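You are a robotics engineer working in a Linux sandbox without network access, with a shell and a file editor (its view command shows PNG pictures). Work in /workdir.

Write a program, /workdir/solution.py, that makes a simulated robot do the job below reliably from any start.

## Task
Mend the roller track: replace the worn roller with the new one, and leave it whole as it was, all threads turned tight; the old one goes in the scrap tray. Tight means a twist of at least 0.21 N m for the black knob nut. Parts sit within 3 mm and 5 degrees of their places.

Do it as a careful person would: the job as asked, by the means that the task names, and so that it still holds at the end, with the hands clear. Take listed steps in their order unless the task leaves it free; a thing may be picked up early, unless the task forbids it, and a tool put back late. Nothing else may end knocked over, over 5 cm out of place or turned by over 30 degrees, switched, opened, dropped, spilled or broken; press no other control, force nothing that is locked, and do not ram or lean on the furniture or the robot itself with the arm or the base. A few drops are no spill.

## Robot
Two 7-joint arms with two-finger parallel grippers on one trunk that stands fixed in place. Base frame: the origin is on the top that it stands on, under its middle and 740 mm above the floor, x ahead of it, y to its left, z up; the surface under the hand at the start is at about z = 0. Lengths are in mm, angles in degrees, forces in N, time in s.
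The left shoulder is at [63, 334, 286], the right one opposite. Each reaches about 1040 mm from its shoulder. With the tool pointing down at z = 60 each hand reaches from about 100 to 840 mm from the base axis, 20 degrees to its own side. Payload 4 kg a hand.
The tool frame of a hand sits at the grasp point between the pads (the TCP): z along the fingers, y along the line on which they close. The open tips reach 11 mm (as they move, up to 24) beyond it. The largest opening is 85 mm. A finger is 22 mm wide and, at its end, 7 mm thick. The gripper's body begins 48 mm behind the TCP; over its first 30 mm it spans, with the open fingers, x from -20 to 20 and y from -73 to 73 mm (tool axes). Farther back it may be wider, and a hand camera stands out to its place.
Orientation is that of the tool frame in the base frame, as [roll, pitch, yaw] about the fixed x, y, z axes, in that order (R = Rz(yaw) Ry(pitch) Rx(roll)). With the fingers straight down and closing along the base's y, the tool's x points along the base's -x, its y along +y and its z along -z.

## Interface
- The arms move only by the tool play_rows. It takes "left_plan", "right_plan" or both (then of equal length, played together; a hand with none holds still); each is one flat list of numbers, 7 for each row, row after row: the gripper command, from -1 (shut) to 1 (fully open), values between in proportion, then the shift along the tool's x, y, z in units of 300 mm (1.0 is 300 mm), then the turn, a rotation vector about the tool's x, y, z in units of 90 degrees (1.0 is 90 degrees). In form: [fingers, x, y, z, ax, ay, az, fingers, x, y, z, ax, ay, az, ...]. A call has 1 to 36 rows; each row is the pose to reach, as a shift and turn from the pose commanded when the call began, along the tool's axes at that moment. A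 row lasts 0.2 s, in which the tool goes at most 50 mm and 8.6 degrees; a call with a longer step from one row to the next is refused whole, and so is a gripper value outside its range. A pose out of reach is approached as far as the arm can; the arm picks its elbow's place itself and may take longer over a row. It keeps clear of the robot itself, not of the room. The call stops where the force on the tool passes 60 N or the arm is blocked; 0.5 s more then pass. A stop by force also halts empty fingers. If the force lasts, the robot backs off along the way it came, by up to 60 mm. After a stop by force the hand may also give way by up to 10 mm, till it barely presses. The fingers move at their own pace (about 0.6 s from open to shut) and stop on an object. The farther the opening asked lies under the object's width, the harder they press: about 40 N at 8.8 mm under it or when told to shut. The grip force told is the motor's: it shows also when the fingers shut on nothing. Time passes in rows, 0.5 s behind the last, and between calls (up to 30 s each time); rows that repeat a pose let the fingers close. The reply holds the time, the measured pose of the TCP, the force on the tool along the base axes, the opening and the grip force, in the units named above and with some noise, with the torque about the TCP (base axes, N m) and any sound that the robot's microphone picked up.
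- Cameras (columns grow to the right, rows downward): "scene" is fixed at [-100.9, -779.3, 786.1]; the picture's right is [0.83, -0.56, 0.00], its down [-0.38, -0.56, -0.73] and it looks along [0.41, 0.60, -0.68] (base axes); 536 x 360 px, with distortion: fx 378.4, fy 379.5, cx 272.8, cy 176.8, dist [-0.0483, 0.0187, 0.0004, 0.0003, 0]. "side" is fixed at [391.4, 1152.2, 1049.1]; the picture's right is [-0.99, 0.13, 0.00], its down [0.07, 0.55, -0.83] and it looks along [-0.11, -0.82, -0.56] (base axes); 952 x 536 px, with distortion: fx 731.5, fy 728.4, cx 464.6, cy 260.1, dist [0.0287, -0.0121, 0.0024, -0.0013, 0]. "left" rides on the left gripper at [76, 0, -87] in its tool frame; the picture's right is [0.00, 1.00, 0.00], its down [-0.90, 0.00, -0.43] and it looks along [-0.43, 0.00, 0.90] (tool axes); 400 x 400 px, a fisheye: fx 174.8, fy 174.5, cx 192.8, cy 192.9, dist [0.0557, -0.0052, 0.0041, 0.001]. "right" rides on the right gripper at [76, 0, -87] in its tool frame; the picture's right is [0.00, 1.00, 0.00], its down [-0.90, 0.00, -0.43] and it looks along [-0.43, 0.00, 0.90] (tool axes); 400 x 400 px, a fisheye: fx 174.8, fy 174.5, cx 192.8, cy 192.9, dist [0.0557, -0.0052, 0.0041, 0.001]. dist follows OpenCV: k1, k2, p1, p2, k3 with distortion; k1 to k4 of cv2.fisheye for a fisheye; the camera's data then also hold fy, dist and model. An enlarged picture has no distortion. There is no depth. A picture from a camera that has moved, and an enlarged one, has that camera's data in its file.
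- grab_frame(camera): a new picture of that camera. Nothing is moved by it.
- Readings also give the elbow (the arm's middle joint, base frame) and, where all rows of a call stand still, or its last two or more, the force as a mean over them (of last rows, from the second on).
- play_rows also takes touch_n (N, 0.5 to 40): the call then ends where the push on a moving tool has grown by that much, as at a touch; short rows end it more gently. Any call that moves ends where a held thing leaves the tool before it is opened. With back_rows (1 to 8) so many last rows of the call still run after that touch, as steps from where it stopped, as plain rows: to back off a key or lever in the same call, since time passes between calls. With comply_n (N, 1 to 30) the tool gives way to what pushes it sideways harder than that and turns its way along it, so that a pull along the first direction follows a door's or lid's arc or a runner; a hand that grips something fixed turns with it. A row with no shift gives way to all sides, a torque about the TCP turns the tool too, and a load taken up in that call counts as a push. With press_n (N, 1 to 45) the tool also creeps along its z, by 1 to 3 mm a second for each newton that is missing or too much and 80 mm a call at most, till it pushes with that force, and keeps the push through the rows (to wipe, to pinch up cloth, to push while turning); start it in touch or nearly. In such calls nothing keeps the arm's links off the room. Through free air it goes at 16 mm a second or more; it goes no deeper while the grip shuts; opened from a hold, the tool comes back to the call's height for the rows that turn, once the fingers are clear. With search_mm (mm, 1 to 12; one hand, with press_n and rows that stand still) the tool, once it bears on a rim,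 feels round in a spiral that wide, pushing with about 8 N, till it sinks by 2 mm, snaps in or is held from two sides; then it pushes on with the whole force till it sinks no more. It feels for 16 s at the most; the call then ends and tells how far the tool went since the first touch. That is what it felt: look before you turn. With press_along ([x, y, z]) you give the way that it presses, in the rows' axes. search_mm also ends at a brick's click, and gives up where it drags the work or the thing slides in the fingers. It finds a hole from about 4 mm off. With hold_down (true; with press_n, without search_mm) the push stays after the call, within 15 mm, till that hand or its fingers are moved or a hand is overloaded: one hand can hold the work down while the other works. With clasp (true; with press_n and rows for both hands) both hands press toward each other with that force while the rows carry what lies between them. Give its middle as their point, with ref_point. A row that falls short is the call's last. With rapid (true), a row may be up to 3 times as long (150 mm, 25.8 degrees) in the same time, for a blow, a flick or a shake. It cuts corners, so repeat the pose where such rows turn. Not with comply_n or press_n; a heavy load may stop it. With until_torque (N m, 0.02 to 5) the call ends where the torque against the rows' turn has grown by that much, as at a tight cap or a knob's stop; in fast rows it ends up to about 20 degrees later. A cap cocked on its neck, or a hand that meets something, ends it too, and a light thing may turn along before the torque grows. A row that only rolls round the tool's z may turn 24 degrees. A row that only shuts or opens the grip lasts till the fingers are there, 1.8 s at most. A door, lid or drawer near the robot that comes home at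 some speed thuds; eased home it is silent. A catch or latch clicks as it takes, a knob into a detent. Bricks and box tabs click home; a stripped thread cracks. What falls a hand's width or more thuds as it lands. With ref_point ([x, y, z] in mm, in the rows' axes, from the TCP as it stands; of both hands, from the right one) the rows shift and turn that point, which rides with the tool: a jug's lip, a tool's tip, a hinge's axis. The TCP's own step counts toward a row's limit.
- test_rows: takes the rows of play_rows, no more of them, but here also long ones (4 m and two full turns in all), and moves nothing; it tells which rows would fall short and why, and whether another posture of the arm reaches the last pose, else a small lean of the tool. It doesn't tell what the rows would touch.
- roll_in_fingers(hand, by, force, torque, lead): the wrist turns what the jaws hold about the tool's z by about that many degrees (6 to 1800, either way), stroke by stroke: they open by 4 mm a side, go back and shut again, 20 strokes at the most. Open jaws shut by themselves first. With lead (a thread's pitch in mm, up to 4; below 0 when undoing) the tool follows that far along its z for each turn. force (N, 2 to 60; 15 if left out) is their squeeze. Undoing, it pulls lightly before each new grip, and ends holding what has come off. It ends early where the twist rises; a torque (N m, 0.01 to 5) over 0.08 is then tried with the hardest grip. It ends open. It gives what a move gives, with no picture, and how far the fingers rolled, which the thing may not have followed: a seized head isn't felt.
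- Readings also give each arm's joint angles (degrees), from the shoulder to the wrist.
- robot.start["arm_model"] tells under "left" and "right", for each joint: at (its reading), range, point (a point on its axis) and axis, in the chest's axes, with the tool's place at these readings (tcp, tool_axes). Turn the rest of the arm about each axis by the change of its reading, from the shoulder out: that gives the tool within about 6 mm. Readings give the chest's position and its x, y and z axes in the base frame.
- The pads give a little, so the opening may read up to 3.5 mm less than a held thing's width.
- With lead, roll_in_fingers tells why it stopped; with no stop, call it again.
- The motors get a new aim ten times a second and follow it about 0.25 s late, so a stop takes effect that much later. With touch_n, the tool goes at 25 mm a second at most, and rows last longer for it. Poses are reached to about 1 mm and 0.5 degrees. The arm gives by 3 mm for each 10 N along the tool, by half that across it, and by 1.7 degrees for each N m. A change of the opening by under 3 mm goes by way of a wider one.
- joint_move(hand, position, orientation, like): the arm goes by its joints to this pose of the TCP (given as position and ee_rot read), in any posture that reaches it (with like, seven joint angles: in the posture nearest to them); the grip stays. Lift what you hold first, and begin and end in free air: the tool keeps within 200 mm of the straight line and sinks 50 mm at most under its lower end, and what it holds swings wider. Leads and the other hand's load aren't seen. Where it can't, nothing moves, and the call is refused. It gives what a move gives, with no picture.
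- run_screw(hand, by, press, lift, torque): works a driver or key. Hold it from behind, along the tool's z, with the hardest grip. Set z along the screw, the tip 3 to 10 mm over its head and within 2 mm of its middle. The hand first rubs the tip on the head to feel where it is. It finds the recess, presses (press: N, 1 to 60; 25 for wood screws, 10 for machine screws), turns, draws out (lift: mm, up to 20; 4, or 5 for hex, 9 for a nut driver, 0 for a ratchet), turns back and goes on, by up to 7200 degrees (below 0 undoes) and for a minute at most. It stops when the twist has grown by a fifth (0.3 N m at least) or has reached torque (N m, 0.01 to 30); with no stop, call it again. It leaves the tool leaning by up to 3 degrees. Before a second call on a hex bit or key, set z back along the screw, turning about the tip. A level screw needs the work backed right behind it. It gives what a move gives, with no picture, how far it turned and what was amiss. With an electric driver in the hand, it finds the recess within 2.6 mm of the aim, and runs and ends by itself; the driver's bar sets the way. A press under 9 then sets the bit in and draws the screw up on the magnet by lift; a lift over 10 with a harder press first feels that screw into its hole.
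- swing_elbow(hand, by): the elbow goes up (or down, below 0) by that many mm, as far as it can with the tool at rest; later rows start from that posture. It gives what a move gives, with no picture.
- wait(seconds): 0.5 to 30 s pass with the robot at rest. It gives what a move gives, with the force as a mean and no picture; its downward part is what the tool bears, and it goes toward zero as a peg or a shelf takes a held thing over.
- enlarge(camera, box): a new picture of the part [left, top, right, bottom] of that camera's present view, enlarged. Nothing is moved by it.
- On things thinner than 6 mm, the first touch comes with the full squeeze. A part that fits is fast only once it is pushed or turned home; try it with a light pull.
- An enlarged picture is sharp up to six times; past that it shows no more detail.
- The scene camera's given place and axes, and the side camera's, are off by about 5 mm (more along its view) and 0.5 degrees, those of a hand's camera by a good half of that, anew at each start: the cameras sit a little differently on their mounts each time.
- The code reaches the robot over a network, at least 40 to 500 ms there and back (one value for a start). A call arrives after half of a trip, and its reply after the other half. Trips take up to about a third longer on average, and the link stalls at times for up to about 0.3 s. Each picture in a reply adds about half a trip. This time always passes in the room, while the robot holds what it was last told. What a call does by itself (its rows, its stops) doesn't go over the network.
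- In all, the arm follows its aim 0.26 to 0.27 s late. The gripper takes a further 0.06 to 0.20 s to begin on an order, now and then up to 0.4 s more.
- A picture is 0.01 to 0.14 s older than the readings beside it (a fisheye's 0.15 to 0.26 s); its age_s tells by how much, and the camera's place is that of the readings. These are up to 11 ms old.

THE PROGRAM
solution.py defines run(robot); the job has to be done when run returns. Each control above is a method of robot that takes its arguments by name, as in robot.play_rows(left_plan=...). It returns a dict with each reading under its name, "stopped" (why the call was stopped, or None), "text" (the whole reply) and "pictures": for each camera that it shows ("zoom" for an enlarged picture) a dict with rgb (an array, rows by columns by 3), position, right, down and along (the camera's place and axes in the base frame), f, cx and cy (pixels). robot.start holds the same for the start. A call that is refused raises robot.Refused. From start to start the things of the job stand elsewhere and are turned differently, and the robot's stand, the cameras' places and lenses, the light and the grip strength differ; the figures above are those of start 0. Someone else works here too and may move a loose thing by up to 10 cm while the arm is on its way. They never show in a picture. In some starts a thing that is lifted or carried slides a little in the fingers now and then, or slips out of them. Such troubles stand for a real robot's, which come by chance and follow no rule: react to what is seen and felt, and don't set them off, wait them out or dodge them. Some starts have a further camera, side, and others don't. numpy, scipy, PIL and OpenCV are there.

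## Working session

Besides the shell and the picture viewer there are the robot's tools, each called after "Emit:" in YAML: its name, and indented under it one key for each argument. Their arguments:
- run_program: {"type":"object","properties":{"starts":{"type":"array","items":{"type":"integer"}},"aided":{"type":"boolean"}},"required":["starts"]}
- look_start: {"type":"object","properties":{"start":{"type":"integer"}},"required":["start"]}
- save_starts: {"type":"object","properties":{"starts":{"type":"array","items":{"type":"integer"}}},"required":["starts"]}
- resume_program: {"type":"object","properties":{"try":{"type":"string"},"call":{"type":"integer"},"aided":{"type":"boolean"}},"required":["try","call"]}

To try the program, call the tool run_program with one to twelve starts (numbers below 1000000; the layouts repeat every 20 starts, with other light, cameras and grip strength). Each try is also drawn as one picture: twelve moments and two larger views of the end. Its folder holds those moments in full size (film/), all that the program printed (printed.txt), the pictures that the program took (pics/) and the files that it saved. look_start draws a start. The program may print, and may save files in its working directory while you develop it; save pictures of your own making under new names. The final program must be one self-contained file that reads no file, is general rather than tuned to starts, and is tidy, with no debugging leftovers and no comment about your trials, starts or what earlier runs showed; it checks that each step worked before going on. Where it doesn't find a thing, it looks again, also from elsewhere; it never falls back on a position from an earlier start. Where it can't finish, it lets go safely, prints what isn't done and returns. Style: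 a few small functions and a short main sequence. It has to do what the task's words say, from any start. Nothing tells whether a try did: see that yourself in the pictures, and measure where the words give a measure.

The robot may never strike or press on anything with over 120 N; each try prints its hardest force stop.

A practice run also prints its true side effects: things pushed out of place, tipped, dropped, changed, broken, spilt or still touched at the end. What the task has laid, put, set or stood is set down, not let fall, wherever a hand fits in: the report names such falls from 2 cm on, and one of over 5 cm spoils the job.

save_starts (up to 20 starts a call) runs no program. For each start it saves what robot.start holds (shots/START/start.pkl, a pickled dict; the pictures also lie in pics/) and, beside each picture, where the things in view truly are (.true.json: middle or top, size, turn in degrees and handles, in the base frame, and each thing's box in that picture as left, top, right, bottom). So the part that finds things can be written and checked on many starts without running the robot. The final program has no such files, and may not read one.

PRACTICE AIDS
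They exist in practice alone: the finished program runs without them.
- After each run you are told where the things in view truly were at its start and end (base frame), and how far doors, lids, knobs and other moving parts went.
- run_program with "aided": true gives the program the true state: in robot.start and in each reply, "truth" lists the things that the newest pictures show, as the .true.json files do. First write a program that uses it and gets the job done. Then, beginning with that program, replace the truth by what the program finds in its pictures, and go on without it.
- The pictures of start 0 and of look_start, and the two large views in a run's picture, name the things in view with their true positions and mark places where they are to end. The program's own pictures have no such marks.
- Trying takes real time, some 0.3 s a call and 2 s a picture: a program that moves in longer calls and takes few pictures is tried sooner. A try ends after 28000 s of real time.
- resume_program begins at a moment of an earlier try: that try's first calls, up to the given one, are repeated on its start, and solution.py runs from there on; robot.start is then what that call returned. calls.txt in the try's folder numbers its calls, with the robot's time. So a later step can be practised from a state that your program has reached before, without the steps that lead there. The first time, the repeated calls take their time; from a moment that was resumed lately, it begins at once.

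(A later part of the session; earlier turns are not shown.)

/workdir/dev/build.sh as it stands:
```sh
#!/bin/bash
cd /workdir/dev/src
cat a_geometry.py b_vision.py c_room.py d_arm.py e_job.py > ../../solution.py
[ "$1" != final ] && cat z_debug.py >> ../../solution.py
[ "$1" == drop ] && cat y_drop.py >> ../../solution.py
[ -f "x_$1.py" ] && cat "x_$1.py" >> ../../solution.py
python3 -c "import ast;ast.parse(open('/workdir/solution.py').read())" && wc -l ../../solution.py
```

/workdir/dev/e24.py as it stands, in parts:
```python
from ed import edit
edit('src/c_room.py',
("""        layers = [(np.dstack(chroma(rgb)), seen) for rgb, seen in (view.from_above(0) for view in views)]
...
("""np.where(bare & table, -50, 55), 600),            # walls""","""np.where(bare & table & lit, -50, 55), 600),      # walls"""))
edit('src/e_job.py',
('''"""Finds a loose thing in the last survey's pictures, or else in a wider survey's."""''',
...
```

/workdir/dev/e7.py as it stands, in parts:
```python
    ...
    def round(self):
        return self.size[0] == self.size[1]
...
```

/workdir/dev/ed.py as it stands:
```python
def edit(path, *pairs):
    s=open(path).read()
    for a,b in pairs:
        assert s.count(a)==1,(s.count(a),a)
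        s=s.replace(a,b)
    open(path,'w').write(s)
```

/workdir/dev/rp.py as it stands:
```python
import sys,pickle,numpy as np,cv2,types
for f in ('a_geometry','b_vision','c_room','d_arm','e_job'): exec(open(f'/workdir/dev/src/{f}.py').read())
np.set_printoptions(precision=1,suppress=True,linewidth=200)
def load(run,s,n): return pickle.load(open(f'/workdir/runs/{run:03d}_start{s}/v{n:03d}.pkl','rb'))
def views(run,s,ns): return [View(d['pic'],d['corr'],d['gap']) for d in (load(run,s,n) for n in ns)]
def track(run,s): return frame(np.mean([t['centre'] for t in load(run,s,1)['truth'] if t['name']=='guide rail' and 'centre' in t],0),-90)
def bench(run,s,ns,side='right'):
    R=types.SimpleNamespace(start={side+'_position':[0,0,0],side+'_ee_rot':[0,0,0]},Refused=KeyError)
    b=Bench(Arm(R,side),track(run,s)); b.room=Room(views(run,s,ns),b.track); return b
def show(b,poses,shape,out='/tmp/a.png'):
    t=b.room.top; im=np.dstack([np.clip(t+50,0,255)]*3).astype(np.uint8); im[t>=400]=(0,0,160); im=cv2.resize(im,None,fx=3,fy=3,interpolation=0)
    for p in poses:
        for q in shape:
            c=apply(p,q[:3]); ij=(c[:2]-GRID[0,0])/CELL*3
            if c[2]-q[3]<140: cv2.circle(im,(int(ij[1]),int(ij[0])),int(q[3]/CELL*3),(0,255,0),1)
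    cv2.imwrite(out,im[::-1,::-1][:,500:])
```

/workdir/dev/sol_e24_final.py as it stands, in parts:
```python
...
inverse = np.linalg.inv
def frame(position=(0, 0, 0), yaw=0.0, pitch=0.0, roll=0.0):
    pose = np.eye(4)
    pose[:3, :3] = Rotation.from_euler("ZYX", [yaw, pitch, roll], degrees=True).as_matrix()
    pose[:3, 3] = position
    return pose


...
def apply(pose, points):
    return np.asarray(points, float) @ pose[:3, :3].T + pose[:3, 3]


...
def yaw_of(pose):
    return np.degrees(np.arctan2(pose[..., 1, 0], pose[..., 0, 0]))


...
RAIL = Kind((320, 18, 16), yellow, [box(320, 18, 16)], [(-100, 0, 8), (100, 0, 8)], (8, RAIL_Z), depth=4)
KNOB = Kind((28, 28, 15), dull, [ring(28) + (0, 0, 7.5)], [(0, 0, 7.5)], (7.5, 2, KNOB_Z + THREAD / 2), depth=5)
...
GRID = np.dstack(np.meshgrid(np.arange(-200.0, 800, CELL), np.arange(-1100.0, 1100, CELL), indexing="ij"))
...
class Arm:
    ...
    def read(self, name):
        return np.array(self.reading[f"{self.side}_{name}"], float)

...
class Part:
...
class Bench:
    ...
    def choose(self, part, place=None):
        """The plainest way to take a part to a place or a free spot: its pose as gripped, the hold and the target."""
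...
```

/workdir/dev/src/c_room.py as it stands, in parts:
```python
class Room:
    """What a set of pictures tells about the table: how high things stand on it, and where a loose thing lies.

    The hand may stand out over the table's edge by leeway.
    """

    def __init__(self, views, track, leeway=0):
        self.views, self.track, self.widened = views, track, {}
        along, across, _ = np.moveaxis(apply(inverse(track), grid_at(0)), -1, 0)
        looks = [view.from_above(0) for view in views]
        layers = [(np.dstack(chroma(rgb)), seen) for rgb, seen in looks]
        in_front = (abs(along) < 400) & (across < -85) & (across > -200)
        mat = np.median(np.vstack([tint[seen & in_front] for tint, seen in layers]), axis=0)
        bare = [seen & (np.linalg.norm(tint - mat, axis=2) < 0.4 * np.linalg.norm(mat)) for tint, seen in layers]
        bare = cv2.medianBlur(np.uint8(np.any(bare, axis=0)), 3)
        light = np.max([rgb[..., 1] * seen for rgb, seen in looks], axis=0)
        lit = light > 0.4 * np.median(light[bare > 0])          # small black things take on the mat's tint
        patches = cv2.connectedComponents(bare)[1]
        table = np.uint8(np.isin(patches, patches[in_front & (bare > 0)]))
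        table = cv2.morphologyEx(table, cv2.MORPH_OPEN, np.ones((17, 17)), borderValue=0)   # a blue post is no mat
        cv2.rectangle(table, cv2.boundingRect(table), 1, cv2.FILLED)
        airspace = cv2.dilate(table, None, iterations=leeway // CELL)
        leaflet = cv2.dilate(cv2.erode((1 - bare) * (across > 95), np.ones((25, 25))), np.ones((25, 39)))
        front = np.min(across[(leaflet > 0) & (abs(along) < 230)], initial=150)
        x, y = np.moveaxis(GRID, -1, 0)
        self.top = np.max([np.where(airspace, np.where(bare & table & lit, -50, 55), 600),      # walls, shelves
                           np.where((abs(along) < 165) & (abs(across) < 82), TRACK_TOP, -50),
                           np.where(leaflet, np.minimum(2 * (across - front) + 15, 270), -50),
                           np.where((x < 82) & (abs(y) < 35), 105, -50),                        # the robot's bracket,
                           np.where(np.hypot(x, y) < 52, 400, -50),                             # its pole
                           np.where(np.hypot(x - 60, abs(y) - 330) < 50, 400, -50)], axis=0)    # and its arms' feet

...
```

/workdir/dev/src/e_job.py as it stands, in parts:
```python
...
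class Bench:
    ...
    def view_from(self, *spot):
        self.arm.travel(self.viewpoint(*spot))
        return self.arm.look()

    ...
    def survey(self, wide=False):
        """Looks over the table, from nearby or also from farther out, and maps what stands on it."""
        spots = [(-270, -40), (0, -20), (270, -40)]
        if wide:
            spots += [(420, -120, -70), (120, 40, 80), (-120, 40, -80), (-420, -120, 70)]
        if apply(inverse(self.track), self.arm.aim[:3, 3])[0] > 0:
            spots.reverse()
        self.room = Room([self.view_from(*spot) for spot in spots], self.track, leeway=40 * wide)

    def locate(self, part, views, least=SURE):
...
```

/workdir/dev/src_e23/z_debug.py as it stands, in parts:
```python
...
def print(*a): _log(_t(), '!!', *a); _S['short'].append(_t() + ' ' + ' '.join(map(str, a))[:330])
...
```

View /tmp/a.png

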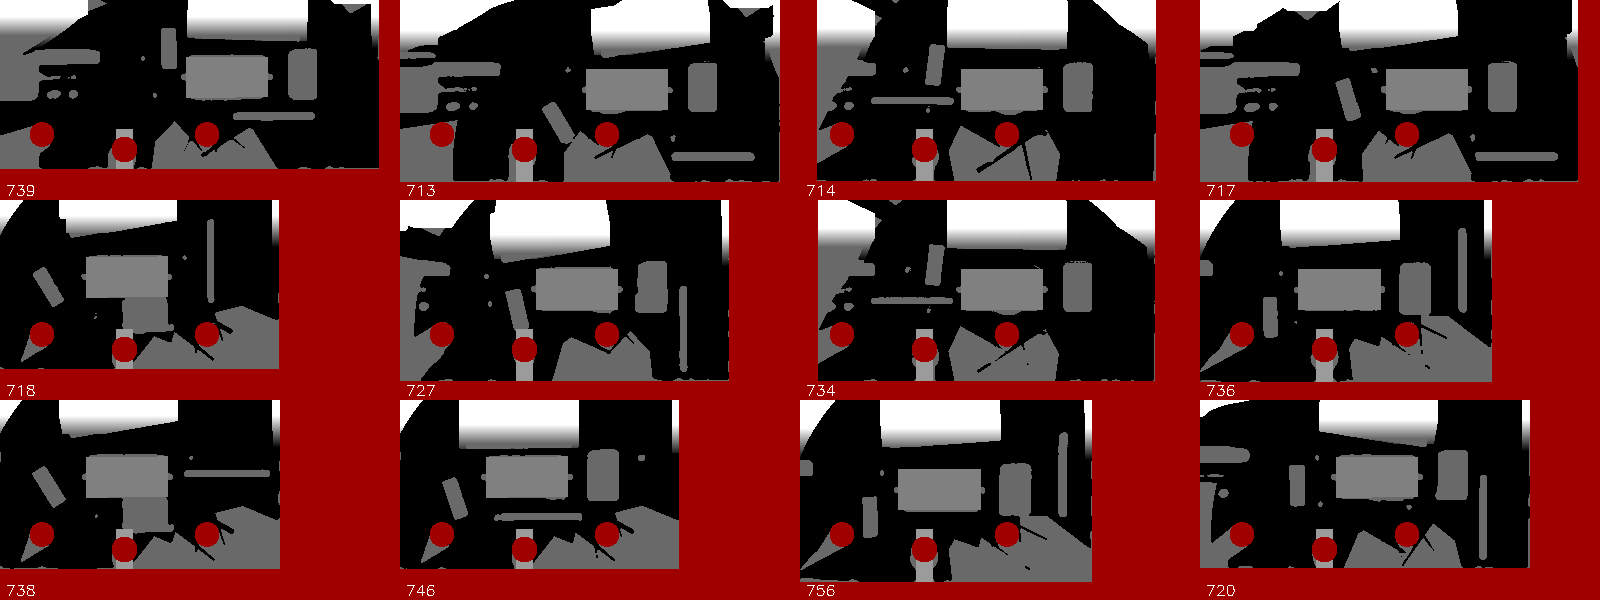

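```bash
cd /workdir/dev; cat > t5.py <<'E'
from rp import *
import glob,re
for run in (42,44):
  for d in sorted(glob.glob(f'/workdir/runs/{run:03d}_start*')):
    s=int(d.split('start')[1])
    log=open(d+'/log.txt').read()
    n=int(re.findall(r'fit v(\d+)',log.split('> take_off near rail')[1])[0])
    b=bench(run,s,[n-3,n-2,n-1]); t=b.room.top
    K={tuple(x['centre']) for k in (n-3,n-2,n-1) for x in load(run,s,k)['truth'] if x['name']=='black knob nut' and 'centre' in x}
    cells=[int(((np.linalg.norm(GRID-k[:2],axis=2)<20)&(t>0)).sum()) for k in K]
    m=int(re.findall(r'fit v(\d+)',log.split('> scrap worn')[1])[0])
    R={(*x['centre'],x['yaw']) for k in (m-2,m-1,m) for x in load(run,s,k)['truth'] if x['name']=='guide rail' and 'centre' in x}
    gaps=[]
    for r in R:
        for k in K:
            q=abs(apply(inverse(frame(r[:3],r[3])),k))[:2]-(160,9); gaps.append(np.linalg.norm(np.maximum(q,0))-14)
    print(run,s,cells,'min gap %.0f'%min(gaps),[k[:2] for k in K],[r for r in R])
E
python3 t5.py
```

```text
42 712 [16, 6] min gap 37 [(220.0, -33.0), (364.0, 76.0)] [(292.0, 124.0, 8.0, -90.0), (160.0, 64.0, 8.0, -90.0)]
42 713 [26, 20] min gap 47 [(49.0, -594.0), (316.0, -176.0)] [(-21.0, -750.0, 8.0, -90.0), (244.0, -19.0, 8.0, -90.0)]
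42 714 [11, 16] min gap 14 [(159.0, -20.0), (316.0, 74.0)] [(76.0, -704.0, 8.0, -90.0), (196.0, 43.0, 8.0, -90.0)]
42 715 [16, 32] min gap 6 [(136.0, 112.0), (363.0, -464.0)] [(183.0, 185.0, 8.0, -90.0), (136.0, -68.0, 8.0, -90.0)]
42 716 [16, 8] min gap 37 [(316.0, 172.0), (102.0, 98.0)] [(256.0, 305.0, 8.0, -90.0), (318.0, -548.0, 8.0, 180.0)]
42 717 [27, 27] min gap 51 [(52.0, -594.0), (316.0, -199.0)] [(-21.0, -766.0, 8.0, -90.0), (89.0, -814.0, 8.0, -90.0)]
42 718 [17, 22] min gap 71 [(364.0, -237.0), (135.0, 113.0)] [(352.0, -343.0, 8.0, -180.0), (148.0, 207.0, 8.0, -180.0)]
42 719 [11, 13] min gap 292 [(219.0, -128.0), (365.0, -79.0)] [(137.0, -585.0, 8.0, -90.0), (28.0, -765.0, 8.0, -90.0)]
42 720 [18, 20] min gap 623 [(364.0, 28.0), (184.0, 14.0)] [(137.0, -632.0, 8.0, 180.0), (351.0, -704.0, 8.0, 0.0)]
42 727 [18, 24] min gap 744 [(292.0, 148.0), (185.0, 134.0)] [(88.0, -633.0, 8.0, -180.0), (305.0, -704.0, 8.0, -180.0)]
42 731 [22, 20] min gap 49 [(123.0, 88.0), (364.0, -20.0)] [(136.0, -668.0, 8.0, -90.0), (220.0, 160.0, 8.0, -180.0)]
42 733 [22, 19] min gap 48 [(51.0, -595.0), (316.0, -176.0)] [(-20.0, -764.0, 8.0, -90.0), (245.0, -19.0, 8.0, -90.0)]
44 715 [32, 16] min gap 5 [(363.0, -465.0), (136.0, 112.0)] [(184.0, 185.0, 8.0, -90.0), (136.0, -67.0, 8.0, -90.0)]
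44 722 [11, 33] min gap 3 [(136.0, 111.0), (363.0, -464.0)] [(184.0, 185.0, 8.0, -90.0), (136.0, -66.0, 8.0, -90.0)]
44 723 [0, 0] min gap 86 [(243.0, 160.0), (304.0, 196.0)] [(316.0, 305.0, 8.0, 180.0), (305.0, -561.0, 8.0, 180.0)]
44 724 [21, 21] min gap 169 [(171.0, -55.0), (316.0, -43.0)] [(88.0, -692.0, 8.0, 180.0), (242.0, 149.0, 8.0, 180.0)]
44 726 [37, 13] min gap 6 [(364.0, -465.0), (136.0, 112.0)] [(354.0, -524.0, 8.0, 0.0), (136.0, -68.0, 8.0, -90.0)]
44 734 [16, 27] min gap 14 [(159.0, -20.0), (317.0, 65.0)] [(76.0, -705.0, 8.0, -90.0), (196.0, 44.0, 8.0, -90.0)]
44 735 [35, 7] min gap 5 [(366.0, -464.0), (137.0, 112.0)] [(184.0, 183.0, 8.0, -90.0), (136.0, -67.0, 8.0, -90.0)]
44 736 [2, 15] min gap 108 [(113.0, 112.0), (304.0, 173.0)] [(315.0, 304.0, 8.0, -180.0), (317.0, -548.0, 8.0, -180.0)]
44 738 [9, 13] min gap 38 [(136.0, 112.0), (364.0, -261.0)] [(303.0, -404.0, 8.0, -90.0), (112.0, 196.0, 8.0, -180.0)]
44 746 [39, 16] min gap 6 [(364.0, -464.0), (133.0, 112.0)] [(364.0, -524.0, 8.0, 0.0), (136.0, -68.0, 8.0, -90.0)]
44 755 [10, 36] min gap 6 [(135.0, 112.0), (364.0, -464.0)] [(134.0, -68.0, 8.0, -90.0), (184.0, 184.0, 8.0, -90.0)]
44 756 [20, 0] min gap 111 [(304.0, 171.0), (100.0, 100.0)] [(316.0, 305.0, 8.0, 179.0), (304.0, -548.0, 8.0, 180.0)]
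```

```bash
cd /workdir/dev; cat > e25.py <<'E'
from ed import edit
edit('src/c_room.py',
("""    The hand may stand out over the table's edge by leeway.
""","""    The knobs' poses are given, as they are too small to show surely. The hand may overhang the table's edge by leeway.
"""),
("def __init__(self, views, track, leeway=0):","def __init__(self, views, track, knobs=(), leeway=0):"),
("""                           np.where((abs(along) < 165)""","""                           *(np.where(np.hypot(x - knob[0, 3], y - knob[1, 3]) < 14, 55, -50) for knob in knobs),
                           np.where((abs(along) < 165)"""))
edit('src/e_job.py',
("""        self.room = Room([self.view_from(*spot) for spot in spots], self.track, leeway=40 * wide)
""","""        knobs = [part.pose for part in self.parts if part.kind is KNOB]
        self.room = Room([self.view_from(*spot) for spot in spots], self.track, knobs, leeway=40 * wide)
"""))
E
python3 e25.py; ./build.sh debug; awk 'length>120' src/[a-e]_*.py; bash mockall.sh | paste - - | cut -c1-140; cat reserveall.sh; sed -n 1,60p reserve.py
```

```text
1193 ../../solution.py
===== 0	time 1166 calls 272 real 11 leaflet (40, 13, 439, 'rail', [277.0, -475.0, 122.0]) highest 100
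===== 1	time 1185 calls 284 real 11 leaflet (57, 6, 825, '', [364.0, -476.0, 26.0]) highest 100
===== 2	time 1016 calls 241 real 11 leaflet (60, 6, 485, 'roller', [303.0, -310.0, 30.0]) highest 100
===== 3	time 1030 calls 241 real 10 leaflet (37, 0, 431, 'rail', [366.0, -284.0, 23.0]) highest 100
===== 4	time 1187 calls 284 real 11 leaflet (31, 13, 453, 'rail', [254.0, -487.0, 122.0]) highest 100
===== 5	time 1176 calls 278 real 11 leaflet (94, 6, 827, '', [364.0, -524.0, 26.0]) highest 100
===== 6	time 1016 calls 240 real 10 leaflet (33, 6, 223, 'knob', [358.0, -10.0, 88.0]) highest 100
===== 7	time 1179 calls 278 real 11 leaflet (40, 7, 400, 'knob', [292.0, 148.0, 21.0]) highest 100
===== 8	time 1179 calls 278 real 12 leaflet (51, 0, 1, '', [538.0, -17.0, 320.0]) highest 100
===== 9	time 1186 calls 283 real 12 leaflet (46, 6, 330, 'knob', [308.0, -410.0, 88.0]) highest 100
===== 10	time 1159 calls 272 real 11 leaflet (45, 13, 501, 'rail', [355.0, -410.0, 120.0]) highest 100
===== 11	time 1190 calls 284 real 10 leaflet (46, 6, 829, '', [352.0, -20.0, 26.0]) highest 100
===== 12	time 1185 calls 284 real 11 leaflet (55, 6, 641, 'roller', [389.0, -124.0, 117.0]) highest 100
===== 13	time 1187 calls 284 real 13 leaflet (18, 17, 515, 'rail', [305.0, -161.0, 120.0]) highest 100
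===== 14	time 1182 calls 282 real 11 leaflet (28, 17, 508, 'rail', [305.0, -109.0, 122.0]) highest 100
===== 15	time 1017 calls 241 real 11 leaflet (48, 4, 423, 'rail', [417.0, -212.0, 25.0]) highest 100
===== 16	time 1022 calls 240 real 11 leaflet (34, 13, 606, 'rail', [271.0, 42.0, 120.0]) highest 100
===== 17	time 1186 calls 284 real 11 leaflet (51, 6, 826, '', [304.0, -176.0, 26.0]) highest 100
===== 18	time 1014 calls 239 real 11 leaflet (65, 13, 408, 'rail', [362.0, -305.0, 120.0]) highest 100
===== 19	time 1172 calls 277 real 13 leaflet (56, 49, 639, 'roller', [371.0, -263.0, 115.0]) highest 100
cd /workdir/dev
(OMP_NUM_THREADS=1 python3 reserve.py 0 1 2 3 4 5 6 7 8 9 > /tmp/rA.txt 2>&1 &  OMP_NUM_THREADS=1 python3 reserve.py 10 11 12 13 14 15 16 17 18 19 > /tmp/rB.txt 2>&1; wait); cat /tmp/rA.txt /tmp/rB.txt | grep -v '^END' | grep -v '^ *$' | sed 's/  */ /g' | cut -c1-230
"""Planning only: could each laid-aside part still be put back if it lay 100 mm off?"""
import sys,os,copy; sys.argv=sys.argv[:]
import mock; from mock import *
S=mock.S; out=[]
def check(b,part,place):
    ap=b.approach; other=b.arm.shoulder[:2]*(1,-1); bad=[]
    def ok(pose,*legs):
        P=np.array([pose]+[p for l in legs for p in l])
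        return all((np.linalg.norm((P@(x,0,z,1))[:,:2]-other,axis=1)>r).all() for x,z,r in((0,-120,140),(0,-300,140),(76,-90,78)))
    b.approach=ok; p0=part.pose
    for a in range(0,360,45):
        part.pose=S.frame((100*np.cos(np.radians(a)),100*np.sin(np.radians(a)),0))@p0
        pts=S.apply(part.pose,np.linspace((-1,0,0),(1,0,0),30)*part.kind.size[0]/2)
        q=S.apply(S.inverse(p0),pts); own=(abs(q[:,0])<part.kind.size[0]/2+25)&(abs(q[:,1])<35)
        if ((b.room.height(pts,8)>0)&~own).any(): continue
        room=b.room
        for tag,lee,pl in (('',0,place),('two',0,None),('lee',40,place),('leetwo',40,None),('BAD',None,None)):
            try:
                if lee: b.room=S.Room(room.views,room.track,lee)
                if lee is not None: b.choose(part,pl)
                if tag: bad.append(f'{a}{tag}')
                break
            except S.Unfinished: pass
        b.room=room
    part.pose=p0; del b.approach
    out.append(f"{part.name} {p0[:2,3].round().astype(int)} {round(S.yaw_of(p0))} {bad if bad else ''}")
pu=S.Bench.pick_up
def pick(b,part,place=None):
    if place is not None and part.pose[2,3]<12: check(b,part,place)
    return pu(b,part,place)
S.Bench.pick_up=pick
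for k in sys.argv[1:]:
    os.makedirs(f'/tmp/mock/{k}',exist_ok=True); os.chdir(f'/tmp/mock/{k}'); out.clear()
    m=Mock(int(k)); S._S.update(n=0,log=[],short=[]); S.run(m); print('R',k,' | '.join(out),'leaflet',m.best[0],'high',m.high,flush=True)
```

```bash
cd /workdir/dev; sed -i 's/S.Room(room.views,room.track,lee)/S.Room(room.views,room.track,(),lee)/' reserve.py; cat > t5.py <<'E'
from rp import *
import glob,re
for run in (42,44):
  for d in sorted(glob.glob(f'/workdir/runs/{run:03d}_start*')):
    s=int(d.split('start')[1]); log=open(d+'/log.txt').read(); line=f'{run} {s}'
    for name,y in (('near',-68),('far',68)):
        n=int(re.findall(r'fit v(\d+)',log.split(f'> take_off {name} rail')[1])[0])
        b=bench(run,s,[n-3,n-2,n-1]); other=b.arm.shoulder[:2]*(1,-1)
        def ok(pose,*legs):
            P=np.array([pose]+[p for l in legs for p in l])
            return all((np.linalg.norm((P@(x,0,z,1))[:,:2]-other,axis=1)>r).all() for x,z,r in((0,-120,140),(0,-300,140),(76,-90,78)))
        b.approach=ok
        K={tuple(x['centre']) for k in (n-3,n-2,n-1) for x in load(run,s,k)['truth'] if x['name']=='black knob nut' and 'centre' in x}
        p=Part('r',RAIL,b.track@frame((0,y,0))); p.pose=p.home; out=[]
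        for knobs in ((),[frame(k) for k in K]):
            b.room=Room(b.room.views,b.track,knobs)
            try: t=b.choose(p)[2]; out.append((*t[:2,3].round().astype(int).tolist(),round(yaw_of(t))))
            except Unfinished: out.append('NONE')
        line+=f'  {name} {out[0]}'+(f' => {out[1]}' if out[0]!=out[1] else '')
    print(line,flush=True)
E
python3 t5.py
```

```text
42 712  near (160, 64, -90) => (148, 64, -90)  far (292, 124, -90) => (292, 136, -90)
42 713  near (-20, -752, -90)  far (244, -20, -90)
42 714  near (196, 40, -90) => (208, 52, -90)  far (76, -704, -90)
42 715  near (136, -68, -90) => (136, -80, -90)  far (184, 184, -90)
42 716  near (316, -548, 180)  far (52, 124, 0) => (316, -452, 180)
42 717  near (-20, -764, -90)  far (88, -812, -90)
42 718  near (352, -344, 180)  far (364, -512, 180)
42 719  near (136, -596, -90)  far (28, -764, -90)
42 720  near (136, -632, 180)  far (352, -704, 180)
42 727  near (88, -632, 180)  far (304, -704, 180)
42 731  near (220, 160, 180)  far (136, -668, -90)
42 733  near (-20, -764, -90)  far (244, -20, -90)
44 715  near (136, -68, -90) => (136, -80, -90)  far (184, 184, -90)
44 722  near (136, -68, -90) => (136, -80, -90)  far (184, 184, -90)
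44 723  near (316, -536, 180)  far (304, -488, 180)
44 724  near (88, -692, 180)  far (244, 148, 180)
44 726  near (136, -68, -90) => (136, -80, -90)  far (352, -524, 0)
44 734  near (196, 40, -90) => (208, 52, -90)  far (76, -704, -90)
44 735  near (136, -68, -90) => (136, -80, -90)  far (184, 184, -90)
44 736  near (316, -548, 180)  far (316, -452, 180)
44 738  near (304, -404, -90)  far (112, 196, 180)
44 746  near (136, -68, -90) => (136, -80, -90)  far (352, -524, 0)
44 755  near (136, -68, -90) => (136, -80, -90)  far (184, 184, -90)
44 756  near (316, -536, 180)  far (52, 124, 0) => (40, 136, 0)
```

```bash
cd /workdir/dev; ./build.sh final; awk 'length>120' ../solution.py; cp ../solution.py sol_e25_final.py
```

```text
1107 ../../solution.py
```

Emit:
run_program:
  starts: [800,801,802,803,804,805,806,807,808,809]

```text
start 800: the program ran to its end; ended at 1062 s after 358 calls; force stops 0; side effects: none; picture: runs/049_start800/film.png
truly, at the start (base frame, mm): roller middle [290.0, -85.0, 36.0], turned -90.0 degrees; roller middle [290.0, -135.0, 36.0], turned -90.0 degrees; roller middle [290.0, -185.0, 36.0], turned -90.0 degrees; roller middle [290.0, -235.0, 36.0], turned -90.0 degrees; roller middle [256.0, 106.0, 28.0], turned -89.0 degrees; roller middle [290.0, -335.0, 36.0], turned -90.0 degrees; guide rail middle [222.0, -210.0, 54.0], turned -90.0 degrees; guide rail middle [358.0, -210.0, 54.0], turned -90.0 degrees; black knob nut middle [222.0, -210.0, 70.0], turned -90.0 degrees; black knob nut middle [358.0, -210.0, 70.0], turned -90.0 degrees; worn roller middle [290.0, -285.0, 36.0], turned -90.0 degrees; scrap tray top [300.0, -510.0, 4.0], turned -90.0 degrees; leaflet middle [537.0, -214.0, 133.0],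 turned -99.0 degrees; scrap tray middle [300.0, -510.0, 18.0], turned -90.0 degrees; roller rest middle [256.0, 107.0, 17.0], turned -89.0 degrees
truly, at the end (base frame, mm): roller middle [290.0, -85.0, 36.0], turned -90.0 degrees; roller middle [290.0, -135.0, 36.0], turned -90.0 degrees; roller middle [290.0, -185.0, 36.0], turned -90.0 degrees; roller middle [290.0, -235.0, 36.0], turned -90.0 degrees; roller middle [290.0, -285.0, 36.0], turned -90.0 degrees; roller middle [290.0, -335.0, 36.0], turned -90.0 degrees; guide rail middle [221.0, -209.0, 54.0], turned -90.0 degrees; guide rail middle [357.0, -209.0, 54.0], turned -90.0 degrees; black knob nut middle [222.0, -210.0, 69.0], turned 166.0 degrees; black knob nut middle [358.0, -210.0, 69.0], turned -138.0 degrees; worn roller middle [301.0, -507.0, 18.0], turned -90.0 degrees; scrap tray top [300.0, -510.0, 4.0], turned -90.0 degrees; leaflet middle [537.0, -214.0, 133.0], turned -99.0 degrees; scrap tray middle [300.0, -510.0, 18.0], turned -90.0 degrees; roller rest middle [256.0, 106.0, 17.0], turned -89.0 degrees

start 801: the program ran to its end; ended at 1134 s after 359 calls; force stops 0; side effects: none; picture: runs/049_start801/film.png
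truly, at the start (base frame, mm): roller middle [290.0, -135.0, 36.0], turned -90.0 degrees; roller middle [290.0, -185.0, 36.0], turned -90.0 degrees; roller middle [290.0, -235.0, 36.0], turned -90.0 degrees; roller middle [290.0, -285.0, 36.0], turned -90.0 degrees; roller middle [364.0, 23.0, 28.0], turned -58.0 degrees; roller middle [290.0, -385.0, 36.0], turned -90.0 degrees; guide rail middle [222.0, -260.0, 54.0], turned -90.0 degrees; guide rail middle [358.0, -260.0, 54.0], turned -90.0 degrees; black knob nut middle [222.0, -260.0, 70.0], turned -90.0 degrees; black knob nut middle [358.0, -260.0, 70.0], turned -90.0 degrees; worn roller middle [290.0, -335.0, 36.0], turned -90.0 degrees; scrap tray top [300.0, -560.0, 4.0], turned -90.0 degrees; leaflet middle [548.0, -326.0, 133.0], turned -83.0 degrees; scrap tray middle [300.0, -560.0, 18.0], turned -90.0 degrees; roller rest middle [363.0, 24.0, 17.0], turned -58.0 degrees; signal lamp middle [370.0, 270.0, 45.0], turned -90.0 degrees
truly, at the end (base frame, mm): roller middle [290.0, -135.0, 36.0], turned -90.0 degrees; roller middle [290.0, -185.0, 36.0], turned -90.0 degrees; roller middle [290.0, -235.0, 36.0], turned -90.0 degrees; roller middle [290.0, -285.0, 36.0], turned -90.0 degrees; roller middle [289.0, -335.0, 36.0], turned -90.0 degrees; roller middle [290.0, -385.0, 36.0], turned -90.0 degrees; guide rail middle [222.0, -261.0, 54.0], turned -90.0 degrees; guide rail middle [358.0, -261.0, 54.0], turned -90.0 degrees; black knob nut middle [222.0, -260.0, 69.0], turned -134.0 degrees; black knob nut middle [358.0, -260.0, 69.0], turned -85.0 degrees; worn roller middle [302.0, -562.0, 18.0], turned -90.0 degrees; scrap tray top [300.0, -560.0, 4.0], turned -90.0 degrees; leaflet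 middle [548.0, -326.0, 133.0], turned -83.0 degrees; scrap tray middle [300.0, -560.0, 18.0], turned -90.0 degrees; roller rest middle [363.0, 24.0, 17.0], turned -58.0 degrees

start 802: the program ran to its end; ended at 981 s after 317 calls; force stops 0; side effects: none; picture: runs/049_start802/film.png
truly, at the start (base frame, mm): roller middle [290.0, 115.0, 36.0], turned -90.0 degrees; roller middle [290.0, 65.0, 36.0], turned -90.0 degrees; roller middle [290.0, 15.0, 36.0], turned -90.0 degrees; roller middle [290.0, -35.0, 36.0], turned -90.0 degrees; roller middle [359.0, 240.0, 28.0], turned -124.0 degrees; roller middle [290.0, -135.0, 36.0], turned -90.0 degrees; guide rail middle [222.0, -10.0, 54.0], turned -90.0 degrees; guide rail middle [358.0, -10.0, 54.0], turned -90.0 degrees; black knob nut middle [222.0, -10.0, 70.0], turned -90.0 degrees; black knob nut middle [358.0, -10.0, 70.0], turned -90.0 degrees; worn roller middle [290.0, -85.0, 36.0], turned -90.0 degrees; scrap tray top [300.0, -310.0, 4.0], turned -90.0 degrees; roller rest middle [360.0, 240.0, 17.0], turned -124.0 degrees; leaflet middle [560.0, -121.0, 133.0], turned -98.0 degrees; scrap tray middle [300.0, -310.0, 18.0], turned -90.0 degrees; signal lamp middle [370.0, 520.0, 45.0], turned -90.0 degrees
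truly, at the end (base frame, mm): roller middle [290.0, 115.0, 36.0], turned -90.0 degrees; roller middle [290.0, 65.0, 36.0], turned -90.0 degrees; roller middle [290.0, 15.0, 36.0], turned -90.0 degrees; roller middle [290.0, -35.0, 36.0], turned -90.0 degrees; roller middle [289.0, -85.0, 36.0], turned -90.0 degrees; roller middle [290.0, -135.0, 36.0], turned -90.0 degrees; guide rail middle [222.0, -10.0, 54.0], turned -90.0 degrees; guide rail middle [357.0, -10.0, 54.0], turned -90.0 degrees; black knob nut middle [222.0, -10.0, 69.0], turned -74.0 degrees; black knob nut middle [358.0, -10.0, 69.0], turned 0.0 degrees; worn roller middle [300.0, -308.0, 18.0], turned -90.0 degrees; scrap tray top [300.0, -310.0, 4.0], turned -90.0 degrees; roller rest middle [359.0, 240.0, 17.0], turned -124.0 degrees; leaflet middle [560.0, -121.0, 133.0], turned -98.0 degrees; scrap tray middle [300.0, -310.0, 18.0], turned -90.0 degrees; thumb nut middle [225.0, 595.0, 8.0], turned -90.0 degrees

start 803: the program ran to its end; ended at 943 s after 332 calls; force stops 0; side effects: none; picture: runs/049_start803/film.png
truly, at the start (base frame, mm): roller middle [240.0, 65.0, 36.0], turned -90.0 degrees; roller middle [240.0, 15.0, 36.0], turned -90.0 degrees; roller middle [240.0, -35.0, 36.0], turned -90.0 degrees; roller middle [240.0, -85.0, 36.0], turned -90.0 degrees; roller middle [129.0, 192.0, 28.0], turned -61.0 degrees; roller middle [240.0, -185.0, 36.0], turned -90.0 degrees; guide rail middle [172.0, -60.0, 54.0], turned -90.0 degrees; guide rail middle [308.0, -60.0, 54.0], turned -90.0 degrees; black knob nut middle [172.0, -60.0, 70.0], turned -90.0 degrees; black knob nut middle [308.0, -60.0, 70.0], turned -90.0 degrees; worn roller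 middle [240.0, -135.0, 36.0], turned -90.0 degrees; scrap tray top [250.0, -360.0, 4.0], turned -90.0 degrees; leaflet middle [482.0, -10.0, 133.0], turned -87.0 degrees; scrap tray middle [250.0, -360.0, 18.0], turned -90.0 degrees
truly, at the end (base frame, mm): roller middle [240.0, 65.0, 36.0], turned -90.0 degrees; roller middle [240.0, 15.0, 36.0], turned -90.0 degrees; roller middle [240.0, -35.0, 36.0], turned -90.0 degrees; roller middle [240.0, -85.0, 36.0], turned -90.0 degrees; roller middle [239.0, -135.0, 36.0], turned -90.0 degrees; roller middle [240.0, -185.0, 36.0], turned -90.0 degrees; guide rail middle [172.0, -61.0, 54.0], turned -90.0 degrees; guide rail middle [308.0, -61.0, 54.0], turned -90.0 degrees; black knob nut middle [172.0, -60.0, 69.0], turned -51.0 degrees; black knob nut middle [308.0, -60.0, 69.0], turned 176.0 degrees; worn roller middle [251.0, -364.0, 18.0], turned -89.0 degrees; scrap tray top [250.0, -360.0, 4.0], turned -90.0 degrees; leaflet middle [482.0, -10.0, 133.0], turned -87.0 degrees; roller rest middle [128.0, 192.0, 17.0], turned -61.0 degrees; scrap tray middle [250.0, -360.0, 18.0], turned -90.0 degrees; contact head middle [320.0, 570.0, 29.0], turned -90.0 degrees
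Trouble: the far knob is not in the fingers.

start 804: the program ran to its end; ended at 1172 s after 379 calls; force stops 0; side effects: none; picture: runs/049_start804/film.png
truly, at the start (base frame, mm): roller middle [240.0, -135.0, 36.0], turned -90.0 degrees; roller middle [240.0, -185.0, 36.0], turned -90.0 degrees; roller middle [240.0, -235.0, 36.0], turned -90.0 degrees; roller middle [240.0, -285.0, 36.0], turned -90.0 degrees; roller middle [303.0, 35.0, 28.0], turned -79.0 degrees; roller middle [240.0, -385.0, 36.0], turned -90.0 degrees; guide rail middle [172.0, -260.0, 54.0], turned -90.0 degrees; guide rail middle [308.0, -260.0, 54.0], turned -90.0 degrees; black knob nut middle [172.0, -260.0, 70.0], turned -90.0 degrees; black knob nut middle [308.0, -260.0, 70.0], turned -90.0 degrees; worn roller middle [240.0, -335.0, 36.0], turned -90.0 degrees; scrap tray top [250.0, -560.0, 4.0], turned -90.0 degrees; scrap tray middle [250.0, -560.0, 18.0], turned -90.0 degrees; leaflet middle [474.0, -287.0, 133.0], turned -92.0 degrees; roller rest middle [303.0, 36.0, 17.0], turned -79.0 degrees
truly, at the end (base frame, mm): roller middle [240.0, -135.0, 36.0], turned -90.0 degrees; roller middle [240.0, -185.0, 36.0], turned -90.0 degrees; roller middle [240.0, -235.0, 36.0], turned -90.0 degrees; roller middle [240.0, -285.0, 36.0], turned -90.0 degrees; roller middle [240.0, -335.0, 36.0], turned -90.0 degrees; roller middle [240.0, -385.0, 36.0], turned -90.0 degrees; guide rail middle [172.0, -259.0, 54.0], turned -90.0 degrees; guide rail middle [308.0, -261.0, 54.0], turned -90.0 degrees; black knob nut middle [172.0, -260.0, 69.0], turned -21.0 degrees; black knob nut middle [308.0, -260.0, 69.0], turned -86.0 degrees; worn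 roller middle [252.0, -559.0, 18.0], turned -90.0 degrees; scrap tray top [250.0, -560.0, 4.0], turned -90.0 degrees; leaflet middle [474.0, -287.0, 133.0], turned -92.0 degrees; scrap tray middle [250.0, -560.0, 18.0], turned -90.0 degrees; roller rest middle [303.0, 36.0, 17.0], turned -79.0 degrees
Trouble: the far rail is not in the fingers.

start 805: the program ran to its end; ended at 1319 s after 478 calls; force stops 0; side effects: none; picture: runs/049_start805/film.png
truly, at the start (base frame, mm): roller middle [290.0, -185.0, 36.0], turned -90.0 degrees; roller middle [290.0, -235.0, 36.0], turned -90.0 degrees; roller middle [290.0, -285.0, 36.0], turned -90.0 degrees; roller middle [290.0, -335.0, 36.0], turned -90.0 degrees; roller middle [317.0, -32.0, 28.0], turned -57.0 degrees; roller middle [290.0, -435.0, 36.0], turned -90.0 degrees; guide rail middle [222.0, -310.0, 54.0], turned -90.0 degrees; guide rail middle [358.0, -310.0, 54.0], turned -90.0 degrees; black knob nut middle [222.0, -310.0, 70.0], turned -90.0 degrees; black knob nut middle [358.0, -310.0, 70.0], turned -90.0 degrees; worn roller middle [290.0, -385.0, 36.0], turned -90.0 degrees; scrap tray top [300.0, -610.0, 4.0], turned -90.0 degrees; leaflet middle [604.0, -433.0, 133.0], turned -93.0 degrees; roller rest middle [317.0, -31.0, 17.0], turned -57.0 degrees; scrap tray middle [300.0, -610.0, 18.0], turned -90.0 degrees; signal lamp middle [370.0, 220.0, 45.0], turned -90.0 degrees
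truly, at the end (base frame, mm): roller middle [290.0, -185.0, 36.0], turned -90.0 degrees; roller middle [290.0, -235.0, 36.0], turned -90.0 degrees; roller middle [290.0, -285.0, 36.0], turned -90.0 degrees; roller middle [290.0, -335.0, 36.0], turned -90.0 degrees; roller middle [289.0, -385.0, 36.0], turned -90.0 degrees; roller middle [290.0, -435.0, 36.0], turned -90.0 degrees; guide rail middle [222.0, -309.0, 54.0], turned -90.0 degrees; guide rail middle [358.0, -310.0, 54.0], turned -90.0 degrees; black knob nut middle [222.0, -310.0, 69.0], turned -89.0 degrees; black knob nut middle [358.0, -310.0, 69.0], turned 23.0 degrees; worn roller middle [300.0, -611.0, 18.0], turned -90.0 degrees; scrap tray top [300.0, -610.0, 4.0], turned -90.0 degrees; roller rest middle [317.0, -32.0, 17.0], turned -57.0 degrees; scrap tray middle [300.0, -610.0, 18.0], turned -90.0 degrees; leaflet middle [604.0, -433.0, 133.0], turned -93.0 degrees; yellow cell nest middle [275.0, 842.0, 6.0], turned -90.0 degrees
Trouble: the far knob was upside down.
Trouble: the far knob is not in the fingers.
Trouble: the near knob did not come up.

start 806: the program ran to its end; ended at 941 s after 323 calls; force stops 0; side effects: none; picture: runs/049_start806/film.png
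truly, at the start (base frame, mm): roller middle [290.0, 115.0, 36.0], turned -90.0 degrees; roller middle [290.0, 65.0, 36.0], turned -90.0 degrees; roller middle [290.0, 15.0, 36.0], turned -90.0 degrees; roller middle [290.0, -35.0, 36.0], turned -90.0 degrees; roller middle [206.0, 275.0, 28.0], turned -72.0 degrees; roller middle [290.0, -135.0, 36.0], turned -90.0 degrees; guide rail middle [222.0, -10.0, 54.0], turned -90.0 degrees; guide rail middle [358.0, -10.0, 54.0], turned -90.0 degrees; black knob nut middle [222.0, -10.0, 70.0], turned -90.0 degrees; black knob nut middle [358.0, -10.0, 70.0], turned -90.0 degrees; worn roller middle [290.0, -85.0, 36.0], turned -90.0 degrees; scrap tray top [300.0, -310.0, 4.0], turned -90.0 degrees; leaflet middle [501.0, 21.0, 133.0], turned -90.0 degrees; scrap tray middle [300.0, -310.0, 18.0], turned -90.0 degrees; roller rest middle [206.0, 276.0, 17.0], turned -72.0 degrees
truly, at the end (base frame, mm): roller middle [290.0, 115.0, 36.0], turned -90.0 degrees; roller middle [290.0, 65.0, 36.0], turned -90.0 degrees; roller middle [290.0, 15.0, 36.0], turned -90.0 degrees; roller middle [290.0, -35.0, 36.0], turned -90.0 degrees; roller middle [289.0, -85.0, 36.0], turned -90.0 degrees; roller middle [290.0, -135.0, 36.0], turned -90.0 degrees; guide rail middle [222.0, -10.0, 54.0], turned -90.0 degrees; guide rail middle [358.0, -10.0, 54.0], turned -90.0 degrees; black knob nut middle [222.0, -10.0, 69.0], turned -78.0 degrees; black knob nut middle [358.0, -10.0, 69.0], turned 4.0 degrees; worn roller middle [301.0, -313.0, 18.0], turned -90.0 degrees; scrap tray top [300.0, -310.0, 4.0], turned -90.0 degrees; leaflet middle [501.0, 21.0, 133.0], turned -90.0 degrees; roller rest middle [206.0, 275.0, 17.0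], turned -72.0 degrees; scrap tray middle [300.0, -310.0, 18.0], turned -90.0 degrees; thumb nut middle [225.0, 595.0, 8.0], turned -90.0 degrees

start 807: the program ran to its end; ended at 1153 s after 370 calls; force stops 0; side effects: none; picture: runs/049_start807/film.png
truly, at the start (base frame, mm): roller middle [240.0, -85.0, 36.0], turned -90.0 degrees; roller middle [240.0, -135.0, 36.0], turned -90.0 degrees; roller middle [240.0, -185.0, 36.0], turned -90.0 degrees; roller middle [240.0, -235.0, 36.0], turned -90.0 degrees; roller middle [159.0, 27.0, 28.0], turned -77.0 degrees; roller middle [240.0, -335.0, 36.0], turned -90.0 degrees; guide rail middle [172.0, -210.0, 54.0], turned -90.0 degrees; guide rail middle [308.0, -210.0, 54.0], turned -90.0 degrees; black knob nut middle [172.0, -210.0, 70.0], turned -90.0 degrees; black knob nut middle [308.0, -210.0, 70.0], turned -90.0 degrees; worn roller middle [240.0, -285.0, 36.0], turned -90.0 degrees; scrap tray top [250.0, -510.0, 4.0], turned -90.0 degrees; leaflet middle [476.0, -104.0, 133.0], turned -80.0 degrees; scrap tray middle [250.0, -510.0, 18.0], turned -90.0 degrees
truly, at the end (base frame, mm): roller middle [240.0, -85.0, 36.0], turned -90.0 degrees; roller middle [240.0, -135.0, 36.0], turned -90.0 degrees; roller middle [240.0, -185.0, 36.0], turned -90.0 degrees; roller middle [240.0, -235.0, 36.0], turned -90.0 degrees; roller middle [240.0, -285.0, 36.0], turned -90.0 degrees; roller middle [240.0, -335.0, 36.0], turned -90.0 degrees; guide rail middle [172.0, -209.0, 54.0], turned -90.0 degrees; guide rail middle [308.0, -209.0, 54.0], turned -90.0 degrees; black knob nut middle [172.0, -210.0, 69.0], turned -35.0 degrees; black knob nut middle [308.0, -210.0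, 69.0], turned -100.0 degrees; worn roller middle [251.0, -513.0, 18.0], turned -90.0 degrees; scrap tray top [250.0, -510.0, 4.0], turned -90.0 degrees; roller rest middle [159.0, 27.0, 17.0], turned -77.0 degrees; leaflet middle [476.0, -104.0, 133.0], turned -80.0 degrees; scrap tray middle [250.0, -510.0, 18.0], turned -90.0 degrees
Trouble: the near rail is not in the fingers.

start 808: the program ran to its end; ended at 1160 s after 383 calls; force stops 0; side effects: none; picture: runs/049_start808/film.png
truly, at the start (base frame, mm): roller middle [240.0, -85.0, 36.0], turned -90.0 degrees; roller middle [240.0, -135.0, 36.0], turned -90.0 degrees; roller middle [240.0, -185.0, 36.0], turned -90.0 degrees; roller middle [240.0, -235.0, 36.0], turned -90.0 degrees; roller middle [177.0, 21.0, 28.0], turned -78.0 degrees; roller middle [240.0, -335.0, 36.0], turned -90.0 degrees; guide rail middle [172.0, -210.0, 54.0], turned -90.0 degrees; guide rail middle [308.0, -210.0, 54.0], turned -90.0 degrees; black knob nut middle [172.0, -210.0, 70.0], turned -90.0 degrees; black knob nut middle [308.0, -210.0, 70.0], turned -90.0 degrees; worn roller middle [240.0, -285.0, 36.0], turned -90.0 degrees; scrap tray top [250.0, -510.0, 4.0], turned -90.0 degrees; leaflet middle [517.0, -290.0, 133.0], turned -78.0 degrees; scrap tray middle [250.0, -510.0, 18.0], turned -90.0 degrees
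truly, at the end (base frame, mm): roller middle [240.0, -86.0, 36.0], turned -90.0 degrees; roller middle [240.0, -135.0, 36.0], turned -90.0 degrees; roller middle [240.0, -185.0, 36.0], turned -90.0 degrees; roller middle [240.0, -235.0, 36.0], turned -90.0 degrees; roller middle [241.0, -285.0, 36.0], turned -90.0 degrees; roller middle [240.0, -335.0, 36.0], turned -90.0 degrees; guide rail middle [172.0, -209.0, 54.0], turned -90.0 degrees; guide rail middle [309.0, -210.0, 54.0], turned -90.0 degrees; black knob nut middle [172.0, -210.0, 69.0], turned 87.0 degrees; black knob nut middle [308.0, -210.0, 69.0], turned -61.0 degrees; worn roller middle [251.0, -508.0, 18.0], turned -90.0 degrees; scrap tray top [250.0, -510.0, 4.0], turned -90.0 degrees; roller rest middle [177.0, 21.0, 17.0], turned -78.0 degrees; leaflet middle [517.0, -290.0, 133.0], turned -78.0 degrees; scrap tray middle [250.0, -510.0, 18.0], turned -90.0 degrees
Trouble: the near rail is not in the fingers.
Trouble: the arm did not get where it was sent.

start 809: the program ran to its end; ended at 1051 s after 359 calls; force stops 0; side effects: none; picture: runs/049_start809/film.png
truly, at the start (base frame, mm): roller middle [240.0, -285.0, 36.0], turned -90.0 degrees; roller middle [240.0, -335.0, 36.0], turned -90.0 degrees; roller middle [240.0, -385.0, 36.0], turned -90.0 degrees; roller middle [240.0, -435.0, 36.0], turned -90.0 degrees; roller middle [146.0, -110.0, 28.0], turned -98.0 degrees; roller middle [240.0, -535.0, 36.0], turned -90.0 degrees; guide rail middle [172.0, -410.0, 54.0], turned -90.0 degrees; guide rail middle [308.0, -410.0, 54.0], turned -90.0 degrees; black knob nut middle [172.0, -410.0, 70.0], turned -90.0 degrees; black knob nut middle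 [308.0, -410.0, 70.0], turned -90.0 degrees; worn roller middle [240.0, -485.0, 36.0], turned -90.0 degrees; scrap tray top [250.0, -710.0, 4.0], turned -90.0 degrees; leaflet middle [468.0, -377.0, 133.0], turned -95.0 degrees; scrap tray middle [250.0, -710.0, 18.0], turned -90.0 degrees; signal lamp middle [320.0, 120.0, 45.0], turned -90.0 degrees; contact head middle [320.0, 170.0, 29.0], turned -90.0 degrees
truly, at the end (base frame, mm): roller middle [240.0, -285.0, 36.0], turned -90.0 degrees; roller middle [240.0, -335.0, 36.0], turned -90.0 degrees; roller middle [240.0, -385.0, 36.0], turned -90.0 degrees; roller middle [240.0, -435.0, 36.0], turned -90.0 degrees; roller middle [240.0, -485.0, 36.0], turned -90.0 degrees; roller middle [240.0, -535.0, 36.0], turned -90.0 degrees; guide rail middle [171.0, -411.0, 54.0], turned -90.0 degrees; guide rail middle [307.0, -410.0, 54.0], turned -90.0 degrees; black knob nut middle [172.0, -410.0, 69.0], turned 172.0 degrees; black knob nut middle [308.0, -410.0, 69.0], turned -46.0 degrees; worn roller middle [251.0, -707.0, 18.0], turned -90.0 degrees; scrap tray top [250.0, -710.0, 4.0], turned -90.0 degrees; leaflet middle [468.0, -377.0, 133.0], turned -95.0 degrees; scrap tray middle [250.0, -710.0, 18.0], turned -90.0 degrees; roller rest middle [146.0, -109.0, 17.0], turned -98.0 degrees; yellow cell nest middle [225.0, 742.0, 6.0], turned -90.0 degrees
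Trouble: the near rail is not in the fingers.
```

View /workdir/runs/049_start805/film.png

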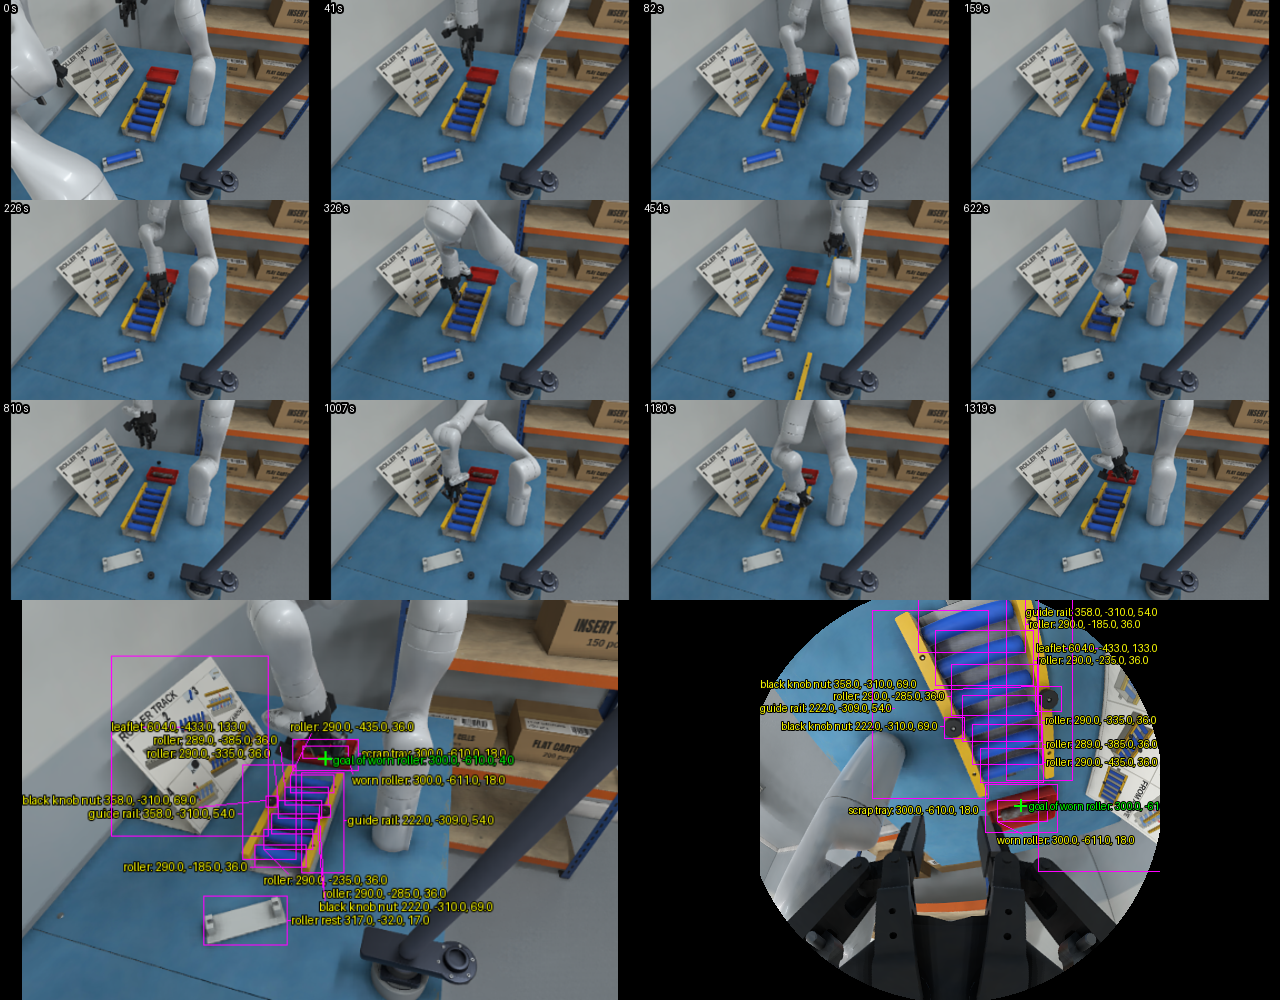

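```bash
cd /workdir/runs; ls 049_start805 049_start805/film; ls 049_start805/pics | wc -l; tail -5 049_start805/calls.txt | cut -c1-250; cat 049_start808/printed.txt; grep -n -i 'stop\|short\|reach\|block' 049_start808/calls.txt | cut -c1-200 | head -40
```

```text
049_start805:
calls.txt
film
film.png
pics
printed.txt
solution.py

049_start805/film:
00_0s.png
01_41s.png
02_82s.png
03_159s.png
04_226s.png
05_326s.png
06_454s.png
07_622s.png
08_810s.png
09_1007s.png
10_1180s.png
11_1319s.png
176
474 1313.8 s play_rows
475 1314.6 s play_rows
476 1316.0 s play_rows
477 1317.0 s play_rows
478 1318.6 s play_rows
Trouble: the near rail is not in the fingers.
Trouble: the arm did not get where it was sent.
```

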